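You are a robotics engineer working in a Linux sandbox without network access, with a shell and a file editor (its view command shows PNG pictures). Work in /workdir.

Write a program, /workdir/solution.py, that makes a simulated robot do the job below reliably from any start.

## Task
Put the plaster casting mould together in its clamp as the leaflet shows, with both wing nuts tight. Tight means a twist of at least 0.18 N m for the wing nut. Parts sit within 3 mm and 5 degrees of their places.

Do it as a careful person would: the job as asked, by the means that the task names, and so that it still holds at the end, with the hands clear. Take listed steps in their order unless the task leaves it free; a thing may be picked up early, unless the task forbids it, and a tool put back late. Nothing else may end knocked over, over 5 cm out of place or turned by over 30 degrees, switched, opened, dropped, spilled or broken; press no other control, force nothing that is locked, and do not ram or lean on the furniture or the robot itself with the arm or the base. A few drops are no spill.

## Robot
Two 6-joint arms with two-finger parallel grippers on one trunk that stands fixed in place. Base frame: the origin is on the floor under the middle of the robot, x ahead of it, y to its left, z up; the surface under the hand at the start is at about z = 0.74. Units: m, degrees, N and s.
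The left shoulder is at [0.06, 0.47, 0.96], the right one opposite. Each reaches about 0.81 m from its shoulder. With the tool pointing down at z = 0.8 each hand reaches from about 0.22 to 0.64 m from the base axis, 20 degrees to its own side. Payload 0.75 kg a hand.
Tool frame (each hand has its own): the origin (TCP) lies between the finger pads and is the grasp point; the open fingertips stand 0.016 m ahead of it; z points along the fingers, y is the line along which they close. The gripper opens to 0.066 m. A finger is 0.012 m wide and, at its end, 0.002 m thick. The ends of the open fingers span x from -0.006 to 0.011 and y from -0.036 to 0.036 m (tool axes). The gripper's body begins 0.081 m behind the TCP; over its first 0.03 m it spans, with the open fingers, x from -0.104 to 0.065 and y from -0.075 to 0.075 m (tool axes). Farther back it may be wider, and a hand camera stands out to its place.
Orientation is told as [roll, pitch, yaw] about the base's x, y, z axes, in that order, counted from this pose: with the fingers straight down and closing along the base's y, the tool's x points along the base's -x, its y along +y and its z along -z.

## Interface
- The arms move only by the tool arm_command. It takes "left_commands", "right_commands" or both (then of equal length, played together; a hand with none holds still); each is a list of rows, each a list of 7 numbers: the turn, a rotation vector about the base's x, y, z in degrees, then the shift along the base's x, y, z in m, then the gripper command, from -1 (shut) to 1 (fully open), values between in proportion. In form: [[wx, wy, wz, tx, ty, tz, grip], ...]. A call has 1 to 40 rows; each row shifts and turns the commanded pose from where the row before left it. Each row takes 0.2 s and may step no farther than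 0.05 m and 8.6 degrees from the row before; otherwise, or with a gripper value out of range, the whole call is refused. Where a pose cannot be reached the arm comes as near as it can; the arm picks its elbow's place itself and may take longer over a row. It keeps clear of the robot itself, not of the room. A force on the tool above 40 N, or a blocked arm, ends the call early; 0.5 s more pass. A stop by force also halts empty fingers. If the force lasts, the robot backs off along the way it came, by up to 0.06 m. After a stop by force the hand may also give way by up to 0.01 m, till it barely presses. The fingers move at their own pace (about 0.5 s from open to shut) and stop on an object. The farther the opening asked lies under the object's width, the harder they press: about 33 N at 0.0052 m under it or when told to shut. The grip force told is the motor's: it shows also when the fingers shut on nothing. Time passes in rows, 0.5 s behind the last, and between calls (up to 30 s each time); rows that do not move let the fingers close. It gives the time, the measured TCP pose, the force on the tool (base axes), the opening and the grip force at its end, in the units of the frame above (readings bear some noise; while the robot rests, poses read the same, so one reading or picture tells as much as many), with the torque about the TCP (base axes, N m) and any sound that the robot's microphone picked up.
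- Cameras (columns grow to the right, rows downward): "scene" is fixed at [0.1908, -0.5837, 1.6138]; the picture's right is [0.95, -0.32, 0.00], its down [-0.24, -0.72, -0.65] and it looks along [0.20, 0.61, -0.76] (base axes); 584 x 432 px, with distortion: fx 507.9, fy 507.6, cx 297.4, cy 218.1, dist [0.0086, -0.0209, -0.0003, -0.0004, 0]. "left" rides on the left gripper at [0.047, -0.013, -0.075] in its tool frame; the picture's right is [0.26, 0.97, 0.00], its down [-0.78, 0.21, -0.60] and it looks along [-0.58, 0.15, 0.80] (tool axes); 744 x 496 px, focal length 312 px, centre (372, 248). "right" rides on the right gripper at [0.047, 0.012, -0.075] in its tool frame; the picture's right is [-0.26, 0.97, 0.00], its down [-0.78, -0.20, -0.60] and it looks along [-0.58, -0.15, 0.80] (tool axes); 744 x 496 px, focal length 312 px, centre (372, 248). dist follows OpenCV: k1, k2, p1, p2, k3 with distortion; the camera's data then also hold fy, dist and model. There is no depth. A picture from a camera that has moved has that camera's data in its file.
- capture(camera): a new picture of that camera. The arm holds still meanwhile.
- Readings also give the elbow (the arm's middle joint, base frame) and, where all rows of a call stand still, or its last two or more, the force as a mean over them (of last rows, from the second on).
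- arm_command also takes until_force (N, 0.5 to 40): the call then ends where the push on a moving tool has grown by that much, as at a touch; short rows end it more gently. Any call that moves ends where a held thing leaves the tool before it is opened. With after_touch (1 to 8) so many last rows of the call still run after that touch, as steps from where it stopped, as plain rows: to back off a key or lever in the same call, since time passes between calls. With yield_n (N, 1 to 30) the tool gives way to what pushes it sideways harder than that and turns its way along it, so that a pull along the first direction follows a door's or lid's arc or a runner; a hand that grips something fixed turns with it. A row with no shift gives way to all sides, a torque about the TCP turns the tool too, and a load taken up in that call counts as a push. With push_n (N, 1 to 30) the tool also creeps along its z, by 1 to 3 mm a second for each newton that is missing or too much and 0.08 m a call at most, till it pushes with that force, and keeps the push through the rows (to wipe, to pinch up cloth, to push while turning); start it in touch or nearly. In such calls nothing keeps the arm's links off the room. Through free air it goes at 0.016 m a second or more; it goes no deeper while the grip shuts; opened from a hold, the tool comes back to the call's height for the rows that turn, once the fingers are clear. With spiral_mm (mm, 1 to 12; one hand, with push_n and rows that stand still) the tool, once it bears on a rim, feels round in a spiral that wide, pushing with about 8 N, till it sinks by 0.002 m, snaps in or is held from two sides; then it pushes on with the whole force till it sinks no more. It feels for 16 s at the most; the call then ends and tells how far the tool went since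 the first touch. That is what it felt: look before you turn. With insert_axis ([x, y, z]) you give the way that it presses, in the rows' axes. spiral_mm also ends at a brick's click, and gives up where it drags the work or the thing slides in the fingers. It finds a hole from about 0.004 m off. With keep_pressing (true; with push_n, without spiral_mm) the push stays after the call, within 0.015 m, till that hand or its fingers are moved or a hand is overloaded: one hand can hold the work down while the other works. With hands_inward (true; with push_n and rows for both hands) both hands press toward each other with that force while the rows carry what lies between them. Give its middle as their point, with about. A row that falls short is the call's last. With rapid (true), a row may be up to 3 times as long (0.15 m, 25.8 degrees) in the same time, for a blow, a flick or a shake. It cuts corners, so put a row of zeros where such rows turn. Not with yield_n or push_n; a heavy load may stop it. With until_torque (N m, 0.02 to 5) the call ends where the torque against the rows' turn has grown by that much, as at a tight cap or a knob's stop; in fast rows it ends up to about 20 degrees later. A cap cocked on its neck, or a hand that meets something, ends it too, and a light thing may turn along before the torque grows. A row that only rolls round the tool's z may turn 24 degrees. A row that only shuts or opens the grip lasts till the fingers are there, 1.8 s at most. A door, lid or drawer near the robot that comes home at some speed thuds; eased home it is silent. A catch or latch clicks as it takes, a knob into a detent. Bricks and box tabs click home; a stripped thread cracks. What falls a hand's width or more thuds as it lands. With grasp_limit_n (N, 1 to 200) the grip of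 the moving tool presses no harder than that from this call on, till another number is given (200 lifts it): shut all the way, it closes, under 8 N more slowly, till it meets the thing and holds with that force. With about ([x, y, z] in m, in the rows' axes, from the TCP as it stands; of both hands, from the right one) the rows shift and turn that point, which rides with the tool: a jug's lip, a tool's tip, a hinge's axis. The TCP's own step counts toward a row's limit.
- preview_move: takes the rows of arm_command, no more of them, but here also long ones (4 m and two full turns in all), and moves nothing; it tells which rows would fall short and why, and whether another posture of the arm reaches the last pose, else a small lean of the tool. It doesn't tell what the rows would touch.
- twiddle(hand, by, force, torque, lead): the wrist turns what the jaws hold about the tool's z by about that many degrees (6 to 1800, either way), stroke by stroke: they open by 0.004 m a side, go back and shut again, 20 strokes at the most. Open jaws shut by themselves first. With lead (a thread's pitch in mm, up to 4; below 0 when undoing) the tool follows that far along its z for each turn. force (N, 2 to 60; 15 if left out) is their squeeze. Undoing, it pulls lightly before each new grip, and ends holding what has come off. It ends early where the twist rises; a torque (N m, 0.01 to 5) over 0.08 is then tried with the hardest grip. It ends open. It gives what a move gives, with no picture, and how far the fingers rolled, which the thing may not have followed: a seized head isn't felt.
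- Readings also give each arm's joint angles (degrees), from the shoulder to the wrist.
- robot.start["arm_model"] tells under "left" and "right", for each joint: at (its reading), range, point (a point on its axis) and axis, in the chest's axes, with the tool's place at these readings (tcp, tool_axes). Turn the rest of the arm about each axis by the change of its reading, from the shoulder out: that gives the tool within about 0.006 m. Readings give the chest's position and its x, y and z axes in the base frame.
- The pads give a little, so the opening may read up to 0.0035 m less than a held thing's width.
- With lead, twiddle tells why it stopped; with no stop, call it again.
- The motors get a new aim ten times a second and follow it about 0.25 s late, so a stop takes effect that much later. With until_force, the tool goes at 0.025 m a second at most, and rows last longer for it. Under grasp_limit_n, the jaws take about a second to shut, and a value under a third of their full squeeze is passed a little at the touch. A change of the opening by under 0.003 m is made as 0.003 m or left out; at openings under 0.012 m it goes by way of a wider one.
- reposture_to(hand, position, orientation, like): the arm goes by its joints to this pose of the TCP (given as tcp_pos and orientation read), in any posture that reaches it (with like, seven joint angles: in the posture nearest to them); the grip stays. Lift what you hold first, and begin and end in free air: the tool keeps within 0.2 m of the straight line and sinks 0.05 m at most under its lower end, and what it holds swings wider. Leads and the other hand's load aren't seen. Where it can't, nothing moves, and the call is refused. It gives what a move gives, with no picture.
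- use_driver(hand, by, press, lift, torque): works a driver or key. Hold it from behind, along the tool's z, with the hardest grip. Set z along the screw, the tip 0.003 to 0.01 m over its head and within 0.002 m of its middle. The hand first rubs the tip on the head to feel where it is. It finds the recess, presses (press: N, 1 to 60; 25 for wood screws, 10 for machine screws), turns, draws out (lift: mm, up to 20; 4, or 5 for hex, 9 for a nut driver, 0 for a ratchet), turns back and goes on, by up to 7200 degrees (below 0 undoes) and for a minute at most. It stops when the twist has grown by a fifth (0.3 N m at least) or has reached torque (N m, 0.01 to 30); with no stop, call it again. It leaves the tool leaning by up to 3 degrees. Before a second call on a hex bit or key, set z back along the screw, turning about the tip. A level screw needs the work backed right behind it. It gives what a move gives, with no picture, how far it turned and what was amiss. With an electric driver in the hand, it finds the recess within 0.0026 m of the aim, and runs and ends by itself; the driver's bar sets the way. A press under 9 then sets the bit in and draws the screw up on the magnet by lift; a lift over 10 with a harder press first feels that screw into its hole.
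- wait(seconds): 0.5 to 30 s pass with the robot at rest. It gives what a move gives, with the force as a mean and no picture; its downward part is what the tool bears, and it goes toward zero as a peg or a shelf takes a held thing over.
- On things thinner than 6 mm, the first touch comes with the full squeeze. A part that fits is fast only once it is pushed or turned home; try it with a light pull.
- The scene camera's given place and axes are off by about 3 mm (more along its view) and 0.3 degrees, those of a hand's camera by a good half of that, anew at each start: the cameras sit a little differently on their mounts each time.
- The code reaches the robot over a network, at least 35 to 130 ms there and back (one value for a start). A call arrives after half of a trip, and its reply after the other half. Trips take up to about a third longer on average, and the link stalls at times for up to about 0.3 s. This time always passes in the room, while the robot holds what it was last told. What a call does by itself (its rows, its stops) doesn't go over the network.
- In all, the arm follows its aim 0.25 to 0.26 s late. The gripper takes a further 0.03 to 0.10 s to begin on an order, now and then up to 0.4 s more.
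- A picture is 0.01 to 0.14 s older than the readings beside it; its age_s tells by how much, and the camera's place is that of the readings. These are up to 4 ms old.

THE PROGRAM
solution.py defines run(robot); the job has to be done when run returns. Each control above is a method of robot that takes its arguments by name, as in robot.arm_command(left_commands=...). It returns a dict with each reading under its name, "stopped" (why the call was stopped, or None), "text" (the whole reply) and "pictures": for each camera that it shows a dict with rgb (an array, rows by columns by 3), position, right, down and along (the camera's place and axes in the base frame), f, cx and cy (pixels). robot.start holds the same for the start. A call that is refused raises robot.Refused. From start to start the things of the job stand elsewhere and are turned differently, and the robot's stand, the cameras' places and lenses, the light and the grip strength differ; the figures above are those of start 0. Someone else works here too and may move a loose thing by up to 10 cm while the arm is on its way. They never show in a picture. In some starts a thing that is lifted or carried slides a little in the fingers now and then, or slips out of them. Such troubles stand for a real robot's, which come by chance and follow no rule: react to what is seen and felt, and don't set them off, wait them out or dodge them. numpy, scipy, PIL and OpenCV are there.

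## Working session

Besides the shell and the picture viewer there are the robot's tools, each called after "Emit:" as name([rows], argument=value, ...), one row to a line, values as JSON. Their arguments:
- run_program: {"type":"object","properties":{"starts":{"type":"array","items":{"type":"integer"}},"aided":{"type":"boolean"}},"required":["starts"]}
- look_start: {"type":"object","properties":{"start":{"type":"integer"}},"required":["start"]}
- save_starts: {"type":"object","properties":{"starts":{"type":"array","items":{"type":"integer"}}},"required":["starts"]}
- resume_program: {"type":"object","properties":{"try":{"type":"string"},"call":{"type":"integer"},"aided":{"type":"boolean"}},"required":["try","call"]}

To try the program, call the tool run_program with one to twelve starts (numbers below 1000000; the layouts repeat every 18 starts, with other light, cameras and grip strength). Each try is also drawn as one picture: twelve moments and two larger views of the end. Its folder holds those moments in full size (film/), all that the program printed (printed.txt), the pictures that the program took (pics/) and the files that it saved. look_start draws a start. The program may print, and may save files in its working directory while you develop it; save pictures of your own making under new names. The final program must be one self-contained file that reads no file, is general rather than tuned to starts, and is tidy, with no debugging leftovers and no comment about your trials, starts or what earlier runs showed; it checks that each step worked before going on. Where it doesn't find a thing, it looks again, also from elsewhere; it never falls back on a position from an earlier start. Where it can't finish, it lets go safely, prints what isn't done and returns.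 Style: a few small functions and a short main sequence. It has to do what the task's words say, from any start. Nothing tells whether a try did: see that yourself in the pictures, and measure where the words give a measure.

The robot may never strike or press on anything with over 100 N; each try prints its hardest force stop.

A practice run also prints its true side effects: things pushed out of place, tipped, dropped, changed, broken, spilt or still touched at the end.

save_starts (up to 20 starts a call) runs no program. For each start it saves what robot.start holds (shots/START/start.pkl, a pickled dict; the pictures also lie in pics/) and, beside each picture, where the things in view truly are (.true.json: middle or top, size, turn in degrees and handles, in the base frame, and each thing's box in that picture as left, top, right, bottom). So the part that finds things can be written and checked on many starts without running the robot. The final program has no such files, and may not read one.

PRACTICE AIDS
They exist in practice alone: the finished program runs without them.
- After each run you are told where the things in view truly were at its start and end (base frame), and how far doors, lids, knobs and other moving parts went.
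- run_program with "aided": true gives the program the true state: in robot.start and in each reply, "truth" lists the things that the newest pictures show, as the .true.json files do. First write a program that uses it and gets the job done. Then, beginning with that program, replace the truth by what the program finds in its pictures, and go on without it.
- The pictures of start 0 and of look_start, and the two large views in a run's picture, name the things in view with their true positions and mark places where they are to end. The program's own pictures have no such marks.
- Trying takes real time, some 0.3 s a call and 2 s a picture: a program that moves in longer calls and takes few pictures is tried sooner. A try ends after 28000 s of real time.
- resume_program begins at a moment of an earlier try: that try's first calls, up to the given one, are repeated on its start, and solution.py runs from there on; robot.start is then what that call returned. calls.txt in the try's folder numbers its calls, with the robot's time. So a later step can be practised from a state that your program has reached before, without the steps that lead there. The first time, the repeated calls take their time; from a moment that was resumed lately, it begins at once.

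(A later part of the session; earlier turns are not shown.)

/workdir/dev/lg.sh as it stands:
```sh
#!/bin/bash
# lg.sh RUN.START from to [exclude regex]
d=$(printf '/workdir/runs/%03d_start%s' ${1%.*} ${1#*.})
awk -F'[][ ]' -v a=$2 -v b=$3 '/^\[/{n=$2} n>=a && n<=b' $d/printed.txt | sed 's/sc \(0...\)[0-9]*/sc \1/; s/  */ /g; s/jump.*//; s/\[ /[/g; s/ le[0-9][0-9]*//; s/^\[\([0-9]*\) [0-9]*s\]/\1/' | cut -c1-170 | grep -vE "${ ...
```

View /tmp/a.png

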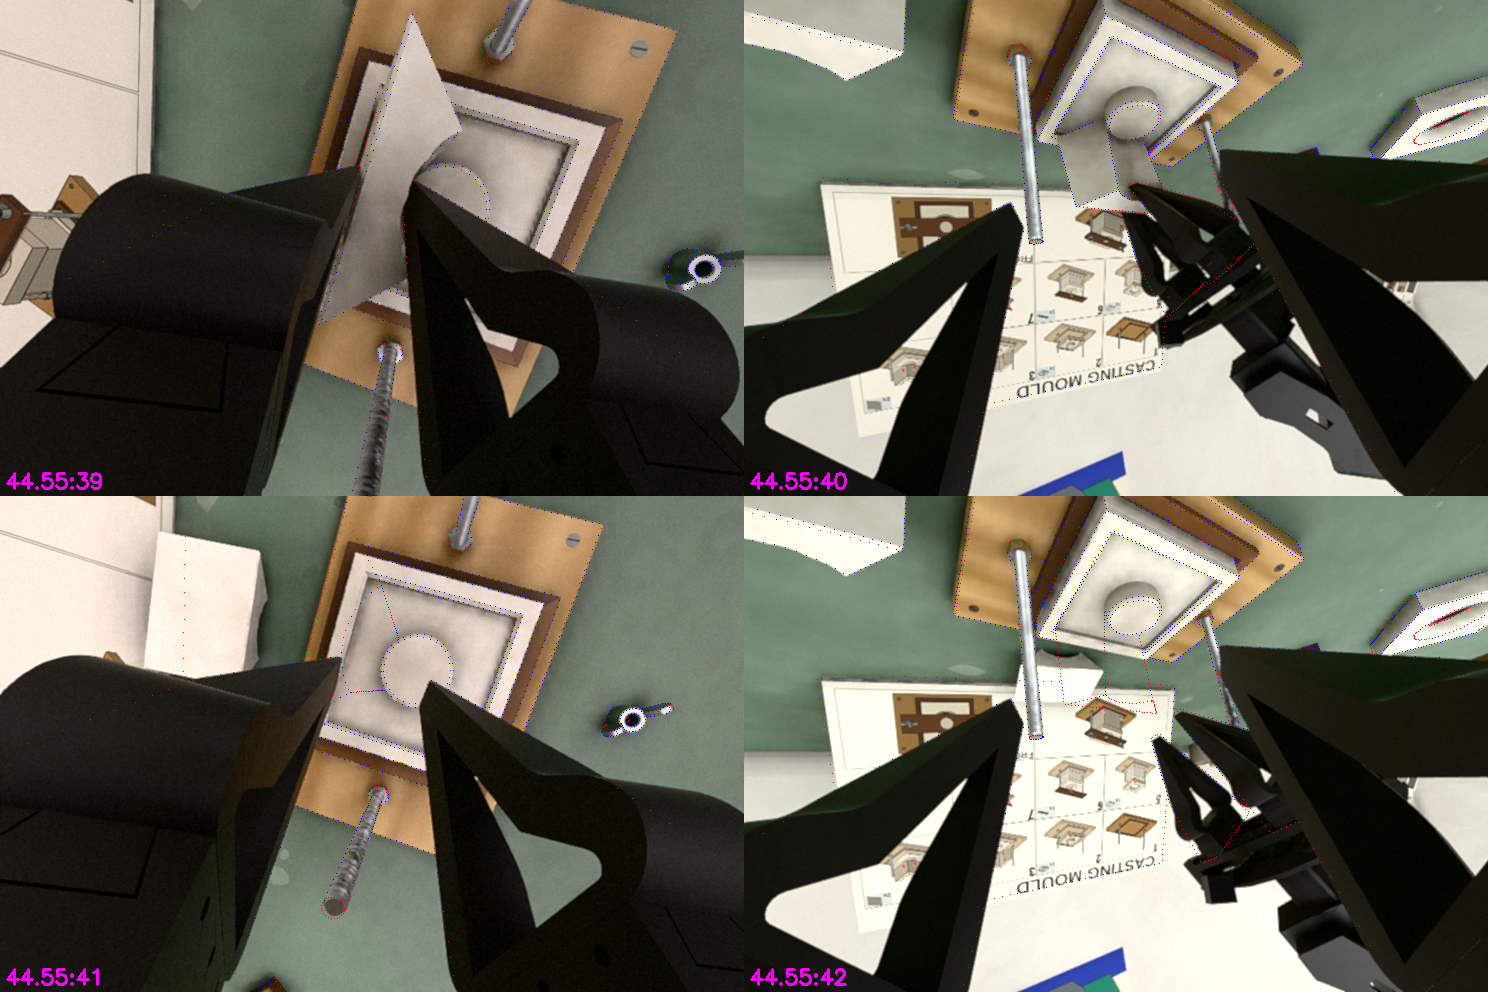

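```bash
cd /workdir/dev; ./lg.sh 44.62 286 345; echo; ./lg.sh 44.66 107 135 ; echo; ./lg.sh 44.66 193 221 "look|settle|MARK"; echo;  ./lg.sh 44.66 445 507 "MARK|settle"
```

```text
287 look 108 right cl91 ba94 
288 settle 1 calls miss [0.1 0.2 0.6] max 0.3 q [62. 57. 58. -14. 92. -24.]
289 look 109 right ba94 
291 settle 2 calls miss [1.4 0.1 -0.5] max 1.4 q [62. 56. 63. -15. 88. -24.]
294 look 110 right cl68 ba90 
294 held w 49.1 sc 0.89 [1.2 0.2 22.3 -23.7 -23. 88.2] err [1. -0.5 1.2]
294 PICK bar right t30 s0 l0 w50 w 49.1 in hand [0.6 -0. 1.3 -0.5 0.2 0.3] score 0.90
294 PLACE bar bar [0. 0. 118. 0. 0. 180.] cost 0.0
296 STOPPED stopped in row 11 (right hand): the held thing left the tool; the commanded pose is now the measured one
Trying again, since the bar has slipped out of the hand.
299 look 111 scene cl81 fo87 co70 ba? si57 nu70 nu?44 1.8s
301 look 112 right cl66 fo66 co19 ba? nu? 
303 look 113 right cl38 fo30 co65 ba? nu? 
305 look 114 right ba? nu94 nu? 
307 look 115 right cl70 fo53 co56 ba? nu? 
309 look 116 right cl74 fo78 co48 ba? nu95 nu84 
311 look 117 right cl78 ba? 
314 look 118 left cl82 fo96 co50 ba? si58 si88 nu89 
316 look 119 left cl70 fo57 co8 ba? 
318 look 120 left ba? 
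320 look 121 left ba? 
322 look 122 left ba? 
324 look 123 left ba? 
326 look 124 left ba? 
329 look 125 right cl58 fo64 co48 ba? nu91 nu96 
332 look 126 left ba? 
334 look 127 left ba? 
337 look 128 right cl80 fo66 co100 ba? 
339 look 129 right cl70 fo62 ba? 
341 look 130 right co7 ba? nu76 
343 look 131 right ba? nu84 

107 settle 2 calls miss [0.8 -0. -0. ] max 0.8 q [29. 36. 87. -13. 57. 107.]
110 look 45 right si?63 si83 si92 
110 held w 15.6 sc 0.92 [14.8 34.6 72.1 -16.9 3.7 -179. ] err [-9. 0.3 1.7]
110 PICK side right t-10 s0 l0 w16 w 15.6 in hand [1. 0.5 1.7 2.4 0.8 -0.1] score 0.92
110 PLACE side back side [0. 0. 14. 0. 0. -90.] cost 0.0
112 STOPPED stopped in row 7 (right hand): the held thing left the tool; the commanded pose is now the measured one
Trying again, since the side has slipped out of the hand.
115 look 46 scene cl77 fo96 co?18 ba88 si100 si92 si96 si? nu78 nu67 15.0s
117 look 47 right cl66 fo34 co? ba78 si98 si? nu89 
120 look 48 left co98 si? 
123 look 49 right cl72 fo83 si92 si? 
126 look 50 left si? 
128 look 51 left si? 
131 look 52 right co91 si98 si85 si99 si? nu76 nu90 
133 look 53 right cl69 co94 si99 si100 si? nu97 
135 look 54 right cl84 fo99 ba96 si100 si? 

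201 held w 15.6 sc 0.84 [-21. -41. 67.1 4.5 -23.9 -0.9] err [-9.9 -0.3 1.4]
201 PICK side right t25 s0 l5 w16 w 15.6 in hand [-0.2 0.5 -0.9 0. 1.2 -2. ] score 0.85
201 PLACE side spot [346.1 -165.1 0. 0. 0. 60. ] cost 6.1
203 held w 15.1 sc 0.78 [-16.4 -41.9 64. 6.7 -19.9 -0.8] off [-1.6 -2.9 19.8] rot [-4.7 0.4 0.1] err [-8.4 -0.1 4.7]
206 held w 15.1 sc 0.68 [-15.6 -41.2 64.6 5.9 -19.5 -0.6] off [-2.8 -0.4 8.8] rot [-0.2 0.8 -0.1] err [-8.3 -1.2 4.8]
211 PLACED side off [2. 5.9 -0. -0. 0. -1.4] score 0.97 
211 PLAN side at [316.3 -144.7 35. ] right t25 s0 l5 w16 cost 7.9 seat margin 3 14.0s
220 held w 15.1 sc 0.71 [-19.3 -39.4 68.6 3.3 -22.1 -0.8] err [-8.6 -0.4 1.8]
220 PICK side right t25 s0 l5 w16 w 15.1 in hand [-0.7 0.5 -0.8 -1.2 3. -2.1] score 0.72
220 PLACE side spot [485. -380.2 0. 0. 0. 0. ] cost 6.1

447 look 158 right co? si100 si72 nu78 
447 held w 15.1 sc 0.71 [-19.3 -38.7 67.9 2.5 -22.3 0.2] err [-11.8 -1. 1.2]
447 PICK side right t25 s0 l5 w16 w 15.1 in hand [-1.1 0.4 -2.1 -2.2 2.7 -1.3] score 0.72
447 PLACE side spot [485. -380.2 0. 0. 0. 0. ] cost 6.1
449 look 159 right co? si100 si72 nu92 
449 held w 15.1 sc 0.74 [-22.7 -38. 70.2 1.1 -24.3 -0.4] off [3.7 2.7 15.6] rot [2. -2.1 -0.1] err [-10.6 -1.5 -1.5]
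451 look 160 right co? si100 si74 nu76 
451 held w 15.1 sc 0.73 [-23. -37.9 70.2 1. -24.6 -0.4] off [0.1 0.3 10.7] rot [0.5 -0.5 -0.1] err [-11.2 -1. -1.3]
456 look 161 right co? si100 si99 nu85 
456 PLACED side off [2.8 0.6 -0. 0. 0. 0.4] score 0.99 
456 PLAN side at [487.6 -349.4 35. ] right t25 s0 l5 w16 cost 7.9 seat margin 3 12.0s
458 look 162 right co? si100 si100 nu75 
461 look 163 right co? si100 si99 nu78 
465 STOPPED stopped in row 4 (right hand): the held thing left the tool; the commanded pose is now the measured one
Trying again, since the side has slipped out of the hand.
468 look 164 scene cl79 fo94 co?15 ba89 si100 si?24 si84 nu79 nu68 16.8s
470 look 165 right cl50 fo62 co? ba98 si100 si78 nu82 
470 PLAN side at [710.1 -342.6 35. ] right t-25 s0 l-10 w16 cost 16.4 SPOT margin 3 9.6s
473 look 166 right co? si93 si88 
476 look 167 right co? si88 
478 STOPPED stopped in row 1 (right hand): the force on the tool passed its limit at 40 N (the readings are from after the stop); the commanded pose is now the measured o
481 look 168 right co? si98 
Trying again, since the fingers did not get a good hold of the side.
481 PLAN side at [710.9 -342.4 35. ] right t10 s0 l15 w16 cost 18.5 SPOT margin 3 9.8s
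485 look 169 right co? si98 si100 
487 look 170 right co? si100 
491 look 171 right co? si47 
491 held w 16.9 sc 0.43 [-8.4 29.3 78. -15. -14. 177. ] err [-9. -0.5 15.6]
491 PICK side right t10 s0 l15 w16 w 16.9 in hand [-3.5 -0.3 3.7 -5.6 0.6 -3.6] score 0.43
491 PLACE side spot [293.9 -65.1 0. 0. 0. -60. ] cost 10.7
492 STOPPED stopped in row 1 (right hand): the held thing left the tool; the commanded pose is now the measured one
Trying again, since the side has slipped out of the hand.
495 look 172 scene cl79 fo95 co?14 ba88 si100 si98 si85 nu78 nu68 2.1s
495 PLAN side at [520.3 -85.9 35. ] right t-30 s-20 l0 w16 cost 19.1 SPOT margin 3 11.9s
498 look 173 right cl67 fo82 co? si98 si73 
501 look 174 right cl70 fo73 co? si97 si64 
506 look 175 right cl68 fo81 co? si99 si69 
Trying again, since the fingers did not get a good hold of the side.
Stopped: the left side could not be put in place. Not done: left side, right side, front side, collar, bar, left wing nut, right wing nut, tightening.
507 real 1907 cpu 630
 
```

```bash
cd /workdir; ls; wc -l src/*.py; cat build.py
```

```text
base.py
build.py
dev
mont.py
old
pics
runs
shots
solution.py
src
start0
survey.py
topview.py
  215 src/p1_shapes.py
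  452 src/p2_vision.py
  193 src/p3_arm.py
  180 src/p4_cell.py
  169 src/p5_plan.py
  275 src/p6_handle.py
   92 src/p6z_tipped.py
  101 src/p7_nuts.py
   25 src/p8_main.py
 1702 total
import sys,glob
parts=[open(f).read() for f in sorted(glob.glob('/workdir/src/p*.py'))]
if len(sys.argv)>1: parts+=[open('/workdir/dev/tail.py').read()]+[open('/workdir/dev/'+a).read() for a in sys.argv[1:]]
src=''.join(parts); compile(src,'solution.py','exec'); open('/workdir/solution.py','w').write(src); print(src.count('\n'),'lines')
```

```bash
cd /workdir; cat src/p1_shapes.py src/p2_vision.py
```

```text
"""Put the casting mould together in its clamp and tighten both wing nuts.

Models of the parts are fitted to the edges in the pictures. The same fit calibrates the arms,
so every pick and every placing is steered by what the hand's camera has just seen.
Lengths are in mm and angles in degrees; heights count from the table top.
"""
from collections import Counter, namedtuple
from contextlib import suppress
from functools import lru_cache
from itertools import islice, product

import cv2
import numpy as np
from numpy.linalg import inv, norm
from scipy.spatial.transform import Rotation

TABLE_HEIGHT = 740
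TABLE, PLASTER, PINE, TEAK, STEEL, SHADE, BLACK, ROOM = range(8)


class Trouble(Exception):
    """A step that could not be done."""


# ---------------------------------------------------------------- poses

def unit(v):
    return v / np.maximum(norm(v, axis=-1, keepdims=True), 1e-12)


def shift(x=0.0, y=0.0, z=0.0):
    T = np.eye(4)
    T[:3, 3] = x, y, z
    return T


def twist(v):
    """The pose for a shift and a rotation vector."""
    T = shift(*v[:3])
    T[:3, :3] = cv2.Rodrigues(np.radians(v[3:]))[0]
    return T


def untwist(T):
    return np.r_[T[:3, 3], Rotation.from_matrix(T[:3, :3]).as_rotvec(degrees=True)]


def turn(axis, angle):
    return twist(np.eye(6)[3 + "xyz".index(axis)] * angle)


def bearing(v):
    return np.degrees(np.arctan2(v[1], v[0]))


def carry(T, points):
    return points @ T[:3, :3].T + T[:3, 3]


def upright(T):
    """The nearest pose that stands on the table."""
    return shift(*T[:2, 3]) @ turn("z", bearing([T[0, 0] + T[1, 1], T[1, 0] - T[0, 1]]))


def lever(points):
    """How points move under a small twist about the origin."""
    swing = np.radians(np.cross(np.eye(3), points[..., None, :])).swapaxes(-1, -2)
    return np.concatenate([np.broadcast_to(np.eye(3), swing.shape), swing], -1)


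def adjoint(T):
    """Takes a small twist in the frame T to one about the origin."""
    R = T[:3, :3]
    return np.block([[R, -lever(T[:3, 3])[:, 3:] @ R], [np.zeros((3, 3)), R]])


DOWN = turn("y", 180)


# ---------------------------------------------------------------- shapes

class Block:
    """A convex solid between two polygons, less its holes."""

    def __init__(self, low, high, stuff=None, holes=()):
        self.low, self.high = low, high = np.array(low, float), np.array(high, float)
        self.stuff, self.holes = stuff, holes
        caps = [np.cross(p, np.roll(p, -1, 0)).sum(0) for p in (low, high)]
        normals = unit(np.vstack([np.cross(np.roll(low, -1, 0) - low, high - low), *caps]))
        on = np.vstack([low, low[0], high[0]])
        self.normals = normals * np.sign(((on - (low + high).mean(0) / 2) * normals).sum(1))[:, None]
        self.offsets = (self.normals * on).sum(1)

    def gap(self, points):
        """Roughly how far points lie outside the solid."""
        outside = (points @ self.normals.T - self.offsets).max(-1)
        return np.max([outside] + [-hole.gap(points) for hole in self.holes], 0)

    def span(self, origin, rays, grow=0.0):
        """Where rays enter and leave the solid, and the normals there."""
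        slope = rays @ self.normals.T
        slope[np.abs(slope) < 1e-9] = 1e-9
        t = (self.offsets + grow - self.normals @ origin) / slope
        enter, leave = np.where(slope < 0, t, -1e4), np.where(slope > 0, t, 1e4)
        return enter.max(1), leave.min(1), self.normals[enter.argmax(1)], self.normals[leave.argmin(1)]

    def edges(self, step):
        """Rows of point, direction and, on a curved wall, the normals on either side."""
        k = len(self.low)
        pair = np.c_[self.normals[:k], np.roll(self.normals[:k], 1, 0)]
        curved = (pair[:, :3] * pair[:, 3:]).sum(1, keepdims=True) > 0.9
        start = np.vstack([self.low, self.high, self.low])
        along = np.vstack([np.roll(self.low, -1, 0), np.roll(self.high, -1, 0), self.high]) - start
        counts = np.maximum(1, np.round(norm(along, axis=1) / step)).astype(int)
        i = np.repeat(np.arange(3 * k), counts)
        share = np.concatenate([(np.arange(n) + 0.5) / n for n in counts])[:, None]
        return np.c_[start[i] + share * along[i], unit(along)[i], np.vstack([0 * pair, 0 * pair, pair * curved])[i]]


class Shape:
    """Blocks, with points along their edges. A block of no material only marks room to keep out of."""

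    def __init__(self, *blocks, step=3.0):
        self.blocks, self.step = blocks, step
        rows = [(b, np.vstack([c.edges(step) for c in (b, *b.holes)])) for b in blocks if b.stuff is not None]
        self.edges = np.vstack([e[b.gap(e[:, :3]) < 0.03] for b, e in rows])
        self.points = self.edges[:, :3]
        self.centre = (self.points.min(0) + self.points.max(0)) / 2
        self.radius = norm(self.points - self.centre, axis=1).max() + step
        (x0, y0, z0), (x1, y1, _) = self.points.min(0), self.points.max(0)
        self.sole = np.array(rect(x0, x1, y0, y1, z0))

    def gap(self, points):
        points = points[norm(points - self.centre, axis=1) < self.radius + 30]
        return min(block.gap(points).min(initial=30) for block in self.blocks)


def clearance(shape, T, other, other_T):
    """Roughly the least distance between two shapes, up to 30 mm."""
    if norm(carry(T, shape.centre) - carry(other_T, other.centre)) > shape.radius + other.radius + 30:
        return 30
    between = inv(T) @ other_T
    return min(shape.gap(carry(between, other.points)), other.gap(carry(inv(between), shape.points)))


def rect(x0, x1, y0, y1, z):
    return [[x1, y0, z], [x1, y1, z], [x0, y1, z], [x0, y0, z]]


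def box(x0, x1, y0, y1, z0, z1, stuff=BLACK, holes=()):
    return Block(rect(x0, x1, y0, y1, z0), rect(x0, x1, y0, y1, z1), stuff, holes)


def square(a, b, z0, z1, stuff=None, holes=()):
    return Block(rect(-a, a, -a, a, z0), rect(-b, b, -b, b, z1), stuff, holes)


def cone(r0, r1, z0, z1, stuff=None, holes=(), x=0, y=0, n=32):
    a = np.arange(n) * 2 * np.pi / n
    low, high = (np.c_[x + r * np.cos(a), y + r * np.sin(a), np.full(n, z)] for r, z in ((r0, z0), (r1, z1)))
    return Block(low, high, stuff, holes)


def mitred(inner, outer, z):
    return [(outer, outer, z), (-outer, outer, z), (-inner, inner, z), (inner, inner, z)]


BOARD_TOP, FOOT_FLOOR, SIDE_HEIGHT, RECESS, COLLAR_HEIGHT, BAR_HEIGHT = 18, 14, 70, 6, 22, 12
ROD_Y, ROD_TOP = 85, 145
CAVITY = cone(22, 31, 0, SIDE_HEIGHT)
WING = np.array([(9.8, 1), (14.4, 5.4), (19.6, 11.5), (19.4, 16.3), (18.5, 18.4), (15.8, 20.3), (10.8, 18.6), (7.1, 10.7)])
SHAPES = {
    "clamp": Shape(
        box(-78, 78, -115.2, 115.2, 0, 16.7, PINE),
        Block(rect(-78, 78, -115.2, 115.2, 16.7), rect(-76.7, 76.7, -113.9, 113.9, BOARD_TOP), PINE),
        square(67.7, 67.7, BOARD_TOP, 23.5, TEAK, [square(57, 57, BOARD_TOP, 22), square(57, 58.7, 22, 23.5)]),
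        *[cone(3.6, 3.6, 24.8, ROD_TOP - 0.5, STEEL, y=y, n=24) for y in (ROD_Y, -ROD_Y)],
        *[cone(7.3, 7.3, BOARD_TOP, 24.8, STEEL, y=y, n=6) for y in (ROD_Y, -ROD_Y)], step=4),
    "leaflet": Shape(
        Block(rect(0, 2, -210, 210, 0), rect(148, 150, -210, 210, 257), PLASTER),
        Block(rect(0, 200, -210, 210, 0), rect(148, 200, -210, 210, 257)), step=10),
    "foot": Shape(
        square(56, 56, 0, 19.8, PLASTER, [square(45.5, 45.5, FOOT_FLOOR, 18), square(45.5, 47.5, 18, 19.8)]),
        cone(20.8, 20.8, FOOT_FLOOR, 27, PLASTER), cone(20.8, 19, 27, 29, PLASTER)),
    "side": Shape(
        Block(mitred(15.56, 44.8, 0), mitred(21.83, 44.8, 68.9), PLASTER, [CAVITY]),
        Block(mitred(21.83, 44.8, 68.9), mitred(21.93, 43.8, SIDE_HEIGHT), PLASTER, [CAVITY])),
    "collar": Shape(square(56, 56, 0, COLLAR_HEIGHT, PLASTER, [
        square(47.5, 45.5, 0, 2), square(45.5, 45.5, 2, RECESS), cone(30, 34, RECESS, COLLAR_HEIGHT)])),
    "bar": Shape(box(-24.9, 24.9, -103, 103, 0, BAR_HEIGHT, TEAK, [
        cone(14.9, 14.9, 0, BAR_HEIGHT), *[cone(4.6, 4.6, 0, BAR_HEIGHT, y=y, n=16) for y in (ROD_Y, -ROD_Y)]])),
    "nut": Shape(
        cone(9.6, 7.6, 0, 10.6, SHADE, [cone(4.4, 4.4, 0, 10.6, n=16)], n=24),
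        *[Block(*(np.c_[np.full(len(WING), x), s * WING[:, 0], WING[:, 1]] for x in (-1.8, 1.8)), SHADE)
          for s in (1, -1)], step=2),
}
TABLE_AND_TRUNK = [(Shape(box(-500, 1500, -1500, 1500, -50, 0, TABLE), box(-500, 178, -1500, 1500, 0, 140), step=1000), np.eye(4))]
FOREARM_SHAPE = Shape(box(0, 190, -22, 22, -15, 15), box(190, 320, -38, 38, -22, 22), step=8)
FINGER = [(16.4, -1.6, 8.3, 0.2, 1.7), (-30, -17.7, 17.6, 4.5, 22), (-75, -29, 26.6, 8.7, 27)]


@lru_cache(None)
def fingers(width):
    """Both fingers in the tool's frame, from the tips back."""
    outlines = [[rect(x0, x1, s * (width / 2 + inner), s * (width / 2 + outer), z)
                 for z, x0, x1, inner, outer in FINGER] for s in (1, -1)]
    return Shape(*[Block(a, b, BLACK) for finger in outlines for a, b in zip(finger, finger[1:])])


@lru_cache(None)
def gripper(width, hand):
    """The fingers with the gripper's body, its cameras and the wrist."""
    camera = -12 if hand == "left" else 12
    return Shape(*fingers(width).blocks, box(-30, 25, -76, 76, -105, -75), box(-104, -35, -22, 22, -128, -82),
                 box(25, 62, camera - 11, camera + 11, -100, -66), cone(33, 33, -215, -105, n=8), step=6)


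# ---------------------------------------------------------------- what is known, and how well

STATES = 120
FIRM = np.zeros(6)


def tipped(T):
    return T[2, 2] < 0.5


def flat(spread, angle, T=np.eye(4)):
    """The doubt about a thing that rests on the table at T; one that has tipped over may lie askew."""
    return np.r_[spread * norm(T[:2, :3], axis=0), angle * (np.ones(3) if tipped(T) else np.array([0, 0, 1]))]


def loose(spread, angle):
    return np.repeat([spread, angle], 3)


class Belief:
    """One Gaussian over the errors of all frames."""

    def __init__(self):
        self.mean, self.cov, self.used = np.zeros(STATES), np.zeros((STATES, STATES)), 0

    def claim(self):
        self.used += 6
        return slice(self.used - 6, self.used)

    def restart(self, i, doubt):
        self.mean[i] = self.cov[i] = self.cov[:, i] = 0
        self.cov[i, i] = np.diag(np.square(doubt))


class Frame:
    """An uncertain pose, relative to a parent frame or to the table."""

    def __init__(self, belief):
        self.belief, self.i, self.anchor, self.parent = belief, belief.claim(), None, None

    def put(self, pose, doubt, parent=None):
        self.anchor, self.parent = pose, parent
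        self.belief.restart(self.i, doubt)
        return self

    def drift(self, doubt, about=np.eye(4)):
        root = adjoint(about) * doubt
        self.belief.cov[self.i, self.i] += root @ root.T

    def rattle(self, play, kept=0.85):
        """Forget a share of what was learnt about a frame that has only so much play."""
        self.belief.mean[self.i] *= kept
        self.belief.cov[self.i] *= kept
        self.belief.cov[:, self.i] *= kept
        self.drift(play * np.sqrt(1 - kept ** 2))

    def local(self):
        return self.anchor @ twist(self.belief.mean[self.i])

    def pose(self):
        return self.parent.pose() @ self.local() if self.parent else self.local()

    def sway(self):
        """The frame's twist for a change of each state."""
        sway = self.parent.sway() if self.parent else np.zeros((6, STATES))
        sway[:, self.i] += adjoint(self.pose())
        return sway


class Thing(Frame):
    def __init__(self, belief, kind):
        super().__init__(belief)
        self.kind, self.shape = kind, SHAPES.get(kind)
        self.lost, self.fell, self.score, self.seat, self.origin = True, False, None, None, None
        self.failures = Counter()

    def middle(self):
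        return carry(self.pose(), self.shape.centre)

    def lose(self):
        """It has fallen: it is somewhere below, and may have tipped over."""
        self.put(upright(self.pose()), flat(20, 20))
        self.lost, self.fell, self.seat = True, True, None


# ---------------------------------------------------------------- pictures

def ramp(x, middle, width):
    return np.clip((x - middle) / width + 0.5, 0, 1)


def classify(rgb):
    """For each pixel, how much it looks like each material; the table sets the white balance."""
    log = np.log(cv2.GaussianBlur(rgb, (0, 0), 0.6) + 8)
    red, blue, light = log[..., 0] - log[..., 1], log[..., 2] - log[..., 1], log[..., 1]
    table = (red + blue < -0.14) & (red < -0.04) & (light > 3.9)
    usual = [np.median(c[table]) for c in (red, blue, light)] if table.mean() > 0.01 else (-0.14, -0.12, 5.0)
    red, blue, light = red - usual[0], blue - usual[1], light - usual[2]
    lit, green = ramp(light, -0.95, 0.4), 1 - ramp(red, 0.07, 0.07)
    wood = ramp(red - blue, 0.26, 0.16) * ramp(red, 0.12, 0.08)
    teak = np.maximum(ramp(red + 0.35 * blue, 0.33, 0.1), ramp(-light, 0.75, 0.3) * ramp(red - blue, 0.55, 0.2))
    grey = (1 - wood) * (1 - green)
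    steel = (1 - wood) * np.maximum((1 - green) * ramp(light, -0.3, 0.3), ramp(light, 0.3, 0.2))
    shade = 1 - ramp(light, -0.3, 0.3)
    return np.dstack([green * lit, grey * ramp(light, -0.5, 0.4), wood * (1 - teak) * lit,
                      wood * teak * ramp(light, -1.6, 0.4), steel, shade, (1 - lit) * (1 - wood),
                      np.full_like(lit, 0.5)]).astype(np.float32)


def camera_pose(picture):
    u, _, v = np.linalg.svd(np.array([picture["right"], picture["down"], picture["along"]]).T)
    T = shift(*(1000 * np.array(picture["position"]) - [0, 0, TABLE_HEIGHT]))
    T[:3, :3] = u @ v
    return T


def sample(image, pixels):
    pixels = pixels.astype(np.float32)
    return cv2.remap(image, pixels[..., 0], pixels[..., 1], cv2.INTER_LINEAR, borderMode=cv2.BORDER_REPLICATE)


def cast(bodies, origin, rays):
    """What each ray meets first: its distance, normal, material and body."""
    n = len(rays)
    depth = -origin[2] / np.minimum(rays[:, 2], -0.05)
    normal, who = np.tile([0.0, 0.0, 1.0], (n, 1)), np.full(n, -1)
    stuff = np.where(np.abs(origin[0] + rays[:, 0] * depth - 600) < 380, TABLE, ROOM)
    for k, (shape, T) in enumerate(bodies):
        start, local = carry(inv(T), origin), rays @ T[:3, :3]
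        near = np.flatnonzero(norm(np.cross(shape.centre - start, local), axis=1) < shape.radius)
        for block in (b for b in shape.blocks if len(near) and b.stuff is not None):
            enter, leave, facing, _ = block.span(start, local[near])
            hit = (0 < enter) & (enter < np.minimum(leave, depth[near]))
            i, enter, leave, facing = near[hit], enter[hit], leave[hit], facing[hit]
            spans = [hole.span(start, local[i], 0.02) for hole in block.holes]
            for into, out, _, wall in spans + spans[-2::-1]:
                through = (into <= enter) & (enter < out)
                enter[through], facing[through] = out[through], -wall[through]
            hit = enter < np.minimum(leave, depth[i])
            i = i[hit]
            depth[i], normal[i], stuff[i], who[i] = enter[hit], facing[hit] @ T[:3, :3].T, block.stuff, k
< truncated lines 359-394 >
...0)
        return y, x


class Outline:
    """The edges of a thing that a view should show, with the materials on either side."""

    def __init__(self, view, thing, most=400):
        T, eye = thing.pose(), view.camera.pose()[:3, 3]
        edges = thing.shape.edges
        local = edges[:, :3] - carry(inv(T), eye)
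        edges = edges[(edges[:, 6:9] * local).sum(1) * (edges[:, 9:] * local).sum(1) <= 0]
        edges = edges[view.contains(view.project(carry(T, edges[:, :3])))]
        stride = 1 + len(edges) // (3 * most)
        edges = edges[::stride]
        points, along = carry(T, edges[:, :3]), edges[:, 3:6] @ T[:3, :3].T
        distance, rays = norm(points - eye, axis=1), unit(points - eye)
        across, pixel = unit(np.cross(along, rays)), 1 / view.focal[0]
        beside = unit(rays + np.stack([-across, across]) * pixel)
        met = cast(view.bodies(), eye, beside.reshape(-1, 3))
        depth, normal, stuff, who = (m.reshape(2, len(points), *m.shape[1:]) for m in met)
        off = ((eye + beside * depth[..., None] - points) * normal).sum(-1)
        slack, curved = 2 + 6 * pixel * distance, edges[:, 6:].any(1)
        on = (np.abs(off) < 0.1 + (0.3 + 3 * curved) * pixel * distance) & (np.abs(depth - distance) < slack * (1 + 2 * curved))
        crease = on.all(0) & (((normal[1] - normal[0]) * across).sum(1) < 0)
        step = ((normal[0] * normal[1]).sum(1) < 0.85) | (np.abs(depth[0] - depth[1]) > 2 + slack)
        shows = ((on & (who == view.known().index(thing))).any(0) & (on | (depth > distance)).all(0)
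                 & ((stuff[0] != stuff[1]) | (step & ~crease & (stuff[0] != BLACK))))
        self.view, self.thing, self.points, self.sides = view, thing, points[shows], stuff[:, shows]
        self.lengths = stride * thing.shape.step * norm(np.cross(along, rays), axis=1)[shows]
        self.rise = (normal[1, :, 2] - normal[0, :, 2])[shows]
        self.pixels = view.project(self.points)
        self.motion = np.stack([view.project(self.points + e / 100) - self.pixels for e in np.eye(3)], -1) * 100
        tangent, outward = (np.einsum("nij,nj->ni", self.motion, v[shows]) for v in (along, across))
        self.normals = unit(outward - unit(tangent) * (unit(tangent) * outward).sum(1, keepdims=True))
        self.contour = (self.sides[0] != self.sides[1]) & (self.sides != ROOM).all(0)

    def jacobian(self):
        return self.motion @ lever(self.points) @ (self.thing.sway() - self.view.camera.sway())

    def match(self, reach):
        """How far along its normal each edge really lies, and how sure that is."""
        if not len(self.points):
            return np.zeros(0), np.zeros(0)
        t = np.arange(-2 * int(2.5 * reach + 4), 2 * int(2.5 * reach + 4) + 1) / 2
        line = self.pixels[:, None] + self.normals[:, None] * t[:, None]
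        tangent = (self.normals[:, ::-1] * [1, -1])[:, None]
        colour = sum(sample(self.view.rgb, line + s * tangent) for s in (-1.2, 0, 1.2)) / 3
        change = np.roll(colour, -2, 1) - np.roll(colour, 2, 1)
        strength, stuff, k = norm(change, axis=2) / 1.73, sample(self.view.stuff, line), np.arange(len(line))
        sure = strength ** 2 / (strength ** 2 + 64) * (strength + 30) / (strength + 60)
        for side, roll in zip(self.sides, (4, -4)):
            black = stuff[..., BLACK] * ~np.isin(side, (BLACK, SHADE))[:, None]
            sure *= np.roll((0.05 + stuff[k, :, side]) * (1 - 0.9 * black), roll, 1)
        shaded = (self.sides[0] == self.sides[1]) & (np.abs(self.rise) > 0.5) & (self.thing.kind != "side")
        shaded_wrongly = shaded[:, None] & (change.sum(2) * self.rise[:, None] < 0)
        peak = (strength >= np.roll(strength, 1, 1)) & (strength > np.roll(strength, -1, 1)) & (np.abs(t) < t[-1] - 2)
        sure *= peak * np.where(shaded_wrongly, 0.1, 1)
        j = (sure * np.exp(-0.5 * (t / reach) ** 2)).argmax(1).clip(1, len(t) - 2)
        a, b, c = (strength[k, j + d] for d in (-1, 0, 1))
        return t[j] + np.clip(0.25 * (a - c) / np.minimum(a - 2 * b + c, -1e-6), -0.5, 0.5), sure[k, j]

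    def contrast(self, moves, blur):
        """For each trial move of the pixels, how well the contour parts the right materials."""
        stuff = self.view.blurred(blur)
        (a, b), normals = self.sides[:, self.contour], self.normals[self.contour]
        pixels = (self.pixels + moves)[:, self.contour]
        before, behind = self.view.at(pixels - blur * normals), self.view.at(pixels + blur * normals)
        right, wrong = (stuff[(*before, i)] * stuff[(*behind, j)] for i, j in ((a, b), (b, a)))
        return (right - wrong).sum(1) / (len(a) + 10)


def lock_on(view, thing, cov):
    """Move the states, within the doubt cov, till the thing's contour lies on its picture."""
    random, belief = np.random.default_rng(0), thing.belief
    values, vectors = np.linalg.eigh(cov)
    root = vectors * np.sqrt(np.maximum(values, 0))
    for _ in range(8):
        outline = Outline(view, thing, 100)
        if outline.contour.sum() < 10:
            return
        jacobian = outline.jacobian()
        spread = np.sqrt(np.square(np.einsum("ni,nij->nj", outline.normals, jacobian) @ root).sum(1).mean())
        if spread < 1.5:
            return
        trials = random.normal(size=(1000, STATES)) @ root.T
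        moves = (trials @ jacobian.reshape(-1, STATES).T).reshape(len(trials), -1, 2)
        best = np.argsort(-outline.contrast(moves, int(np.clip(spread / 2, 1, 12))))[:10]
        belief.mean += trials[best].mean(0)
        root = root * 0.55


def refine(view, thing, mean, cov, reaches=(4, 3, 2, 1.5, 1.2)):
    """Fit the states to the thing's edges and to what was believed before; gives the doubt that is left."""
    for reach in reaches:
        outline = Outline(view, thing)
        offset, sure = outline.match(reach)
        weight = sure * (sure > 0.1) / (1 + (offset / (0.6 * reach)) ** 2) ** 2
        weight *= 4 / max(1, weight.sum() / 50)
        slope = np.einsum("ni,nij->nj", outline.normals, outline.jacobian())
        left = np.linalg.solve(np.eye(STATES) + cov @ slope.T @ (slope * weight[:, None]), cov)
        thing.belief.mean = mean + left @ slope.T @ (weight * (offset + slope @ (thing.belief.mean - mean)))
    return (left + left.T) / 2


def mismatch(view, thing, outline):
    """The share of a thing's picture that shows bare table, or plaster where the table should show through a hole."""
    T, eye = thing.pose(), view.camera.pose()[:3, 3]
    pixels = np.random.default_rng(0).uniform(outline.pixels.min(0), outline.pixels.max(0), (800, 2))
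    rays, seen = view.rays(pixels), view.stuff[view.at(pixels)]
    _, _, expected, who = cast(view.bodies(), eye, rays)
    enter, leave, _, _ = thing.shape.blocks[0].span(carry(inv(T), eye), rays @ T[:3, :3])
    inside = (who == view.known().index(thing)) & (expected != SHADE) & (expected != STEEL)
    return (seen[inside, TABLE].sum() + seen[(enter < leave) & (expected == TABLE), PLASTER].sum()) / (inside.sum() + 20)


def borne_out(view, thing):
    """A thing's outline, how well the picture shows each of its edges, and which of them no hand hides."""
    outline = Outline(view, thing)
    dark = np.array([view.stuff[(*view.at(outline.pixels + s * outline.normals), BLACK)] > 0.5 for s in (-3, 3)])
    offset, sure = outline.match(1.5)
    tolerance = 1 + 0.5 * view.focal[0] / norm(thing.middle() - view.camera.pose()[:3, 3])
    return outline, ramp(sure, 0.15, 0.2) * (np.abs(offset) < tolerance), ~dark.all(0) & ~(dark & (outline.sides == TABLE)).any(0)


def agreement(view, thing, share=0.25, inner=False):
    """From 0 to 1, how well the picture bears out a thing's contour or its inner edges; None if too little shows."""
    outline, shown, clear = borne_out(view, thing)
    for counts in [clear & (outline.contour != inner)] + [clear] * (thing.parent is not None):
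        if counts.sum() >= 15 and outline.lengths[counts].sum() >= share * 4 * thing.shape.radius:
            return shown[counts].mean() * np.clip(1.12 - 3 * mismatch(view, thing, outline), 0, 1)
    return None


def evidence(view, thing):
    """The length of a thing's edges that a picture shows, less what speaks against them; it ranks rival poses."""
    outline, shown, clear = borne_out(view, thing)
    if not clear.any():
        return 0
    return outline.lengths[clear] @ (shown[clear] - 0.35) - 10 * thing.shape.radius * mismatch(view, thing, outline)


TRUSTED = 0.5


def fit(view, thing):
    """Move the states so that a thing fits its picture; gives the doubt that would be left."""
    mean, cov = thing.belief.mean.copy(), thing.belief.cov
    lock_on(view, thing, cov)
    return refine(view, thing, mean, cov)


def measure(view, thing):
    """Learn from a thing's edges, unless they disagree with the picture; gives the agreement."""
    belief = thing.belief
    if agreement(view, thing, share=0.1) is None:
        return None
    mean = belief.mean.copy()
    left = fit(view, thing)
    score = agreement(view, thing)
    if (score or 0) >= TRUSTED:
        belief.cov = left
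    else:
        belief.mean = mean
    return score


def measure_from(views, thing, poses, doubt, about=np.eye(4)):
    """Fit a thing afresh from several poses in its parent's frame; gives whether a clearly better fit was found and kept."""
    belief = thing.belief
    mean, cov, now = belief.mean, belief.cov, sum(evidence(view, thing) for view in views)
    fits = [(now + 0.1 * abs(now) + 0.15 * thing.shape.radius, thing.anchor, mean, cov)]
    for T in poses:
        belief.mean, belief.cov = mean.copy(), cov.copy()
        thing.put(T, FIRM, thing.parent).drift(doubt, about)
        for view in views:
            belief.cov = fit(view, thing)
        fits.append((sum(evidence(view, thing) for view in views), thing.anchor, belief.mean, belief.cov))
    _, thing.anchor, belief.mean, belief.cov = max(fits, key=lambda f: f[0])
    thing.score = max(agreement(view, thing) or 0 for view in views)
    return belief.mean is not mean


WORK_AREA = np.array([(220, -700), (820, 750)])
SYMMETRY = {"clamp": 180, "leaflet": 360, "foot": 90, "side": 360, "collar": 90, "bar": 180, "nut": 180}
NEEDED = {"clamp": 0.55, "leaflet": 0.55, "foot": 0.75, "side": 0.75, "collar": 0.62, "bar": 0.75, "nut": 0.75}
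INNER_SLACK = {"foot": 0.15, "collar": 0.45}  # Only their inner edges tell these two apart.
FALLEN = {"side": [shift(z=44.8) @ turn("x", -90), shift(z=-15.5) @ turn("x", 84.9)],
          "nut": [shift(z=11.8) @ turn("y", 120), shift(z=9.4) @ turn("y", 100.7)]}
Lead = namedtuple("Lead", "score kind place")


def unexplained(view, shape):
    """Spots on the table where a shape's material shows and no known thing does, with their areas."""
    eye, shows = view.camera.pose()[:3, 3], view.stuff[..., shape.blocks[0].stuff] > 0.5
    if shape is SHAPES["nut"]:
        _, blobs, stats, _ = cv2.connectedComponentsWithStats(shows.astype(np.uint8))
        shows &= stats[blobs, cv2.CC_STAT_AREA] < (50 * view.focal[0] / eye[2]) ** 2
    pixels = 2 * np.argwhere(shows[::2, ::2])[:, ::-1]
    rays = view.rays(pixels)
    distance = (shape.centre[2] - eye[2]) / np.minimum(rays[:, 2], -0.01)
    spots, areas = eye[:2] + rays[:, :2] * distance[:, None], (2 * distance / view.focal[0]) ** 2
    keep = np.flatnonzero(((spots > WORK_AREA[0]) & (spots < WORK_AREA[1])).all(1))
    keep = keep[cast(view.bodies(), eye, rays[keep])[3] < 0]
    return spots[keep], areas[keep]


def guesses(view, thing, rest):
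    """Likely poses of a thing that rests on the table in a certain way, the best first."""
    shape, eye = thing.shape, view.camera.pose()[:3, 3]
    cell = np.clip(1.2 * shape.radius, 40, 100)
    spots, areas = unexplained(view, shape)
    cells, index = np.unique(spots // cell, axis=0, return_inverse=True)
    steps = np.linspace(-0.6 * cell, 0.6 * cell, 25)
    grid = np.array([(x, y, 0) for x in steps for y in steps])
    yaws = range(0, 360 if tipped(rest) else SYMMETRY[thing.kind], 10)
    yaws = range(-18, 19, 3) if thing.kind in ("clamp", "leaflet") else yaws
    found = []
    for middle in (cells[np.bincount(index.ravel(), areas, len(cells)) > 0.04 * cell ** 2] + 0.5) * cell:
        blur = int(np.clip(0.06 * cell * view.focal[0] / norm(np.r_[middle, 0] - eye), 1, 12))
        for yaw in yaws:
            T = shift(*middle) @ turn("z", yaw) @ shift(*-carry(rest, shape.centre)[:2]) @ rest
            outline = Outline(view, thing.put(T, FIRM), 60)
            scores = outline.contrast(np.einsum("nij,gj->gni", outline.motion, grid), blur)
            found.append((scores.max(), shift(*grid[scores.argmax()]) @ T))
    thing.anchor, kept = None, []
    for score, T in sorted(found, key=lambda f: -f[0]):
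        if score > 0.2 and sum(norm(carry(T, shape.centre) - carry(K, shape.centre)) < cell / 3 for K in kept) < 3:
            kept.append(T)
    return kept[:24]


def try_pose(view, thing, T):
    """Fit a thing alone, from a guess; gives how well it agrees, and its pose."""
    belief = thing.belief
    thing.put(T, flat(0.1 * thing.shape.radius, 6, T))
    own = np.zeros((STATES, STATES))
    own[thing.i, thing.i] = belief.cov[thing.i, thing.i]
    mean = belief.mean.copy()
    lock_on(view, thing, own / 4)
    refine(view, thing, mean, own, (3, 2, 1.2))
    score, T = agreement(view, thing, share=0.5) or 0, thing.pose()
    if thing.kind in INNER_SLACK:
        score = min(score, (agreement(view, thing, inner=True) or 0) + INNER_SLACK[thing.kind])
    thing.anchor = None
    return score, T


def apart(shape, T, other, other_T):
    return clearance(shape, T, other, other_T) > -3 and norm(carry(T, shape.centre) - carry(other_T, other.centre)) > 18


def search(view, things):
    """Find lost things of one kind on the table, and note near misses as leads.

    Those that stay lost keep the place where they were.
    """
    if not things:
        return
    first, before = things[0], [(t, None if t.anchor is None else t.pose()) for t in things]
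    for thing in things:
        thing.put(None, FIRM)
    rests = [np.eye(4)] + FALLEN.get(first.kind, []) * any(thing.fell for thing in things)
    fits = [try_pose(view, first, T) for rest in rests for T in guesses(view, first, rest)]
    for score, T in sorted(fits, key=lambda f: -f[0]):
        if before and all(apart(first.shape, T, *body) for body in view.bodies()):
            if score <= NEEDED[first.kind] or tipped(T) and not view.camera.parent:  # A hand's camera has to confirm it.
                view.leads.append(Lead(score, first.kind, carry(T, first.shape.centre)))
                continue
            before.sort(key=lambda b: 150 if b[1] is None else norm((b[1] - T)[:3, 3]))
            thing = before.pop(0)[0].put(T, flat(20, 4, T))
            thing.lost, thing.score = False, score if first.kind == "leaflet" else measure(view, thing)
    for thing, T in before:
        thing.put(T, FIRM if T is None else flat(6, 4, T))
```

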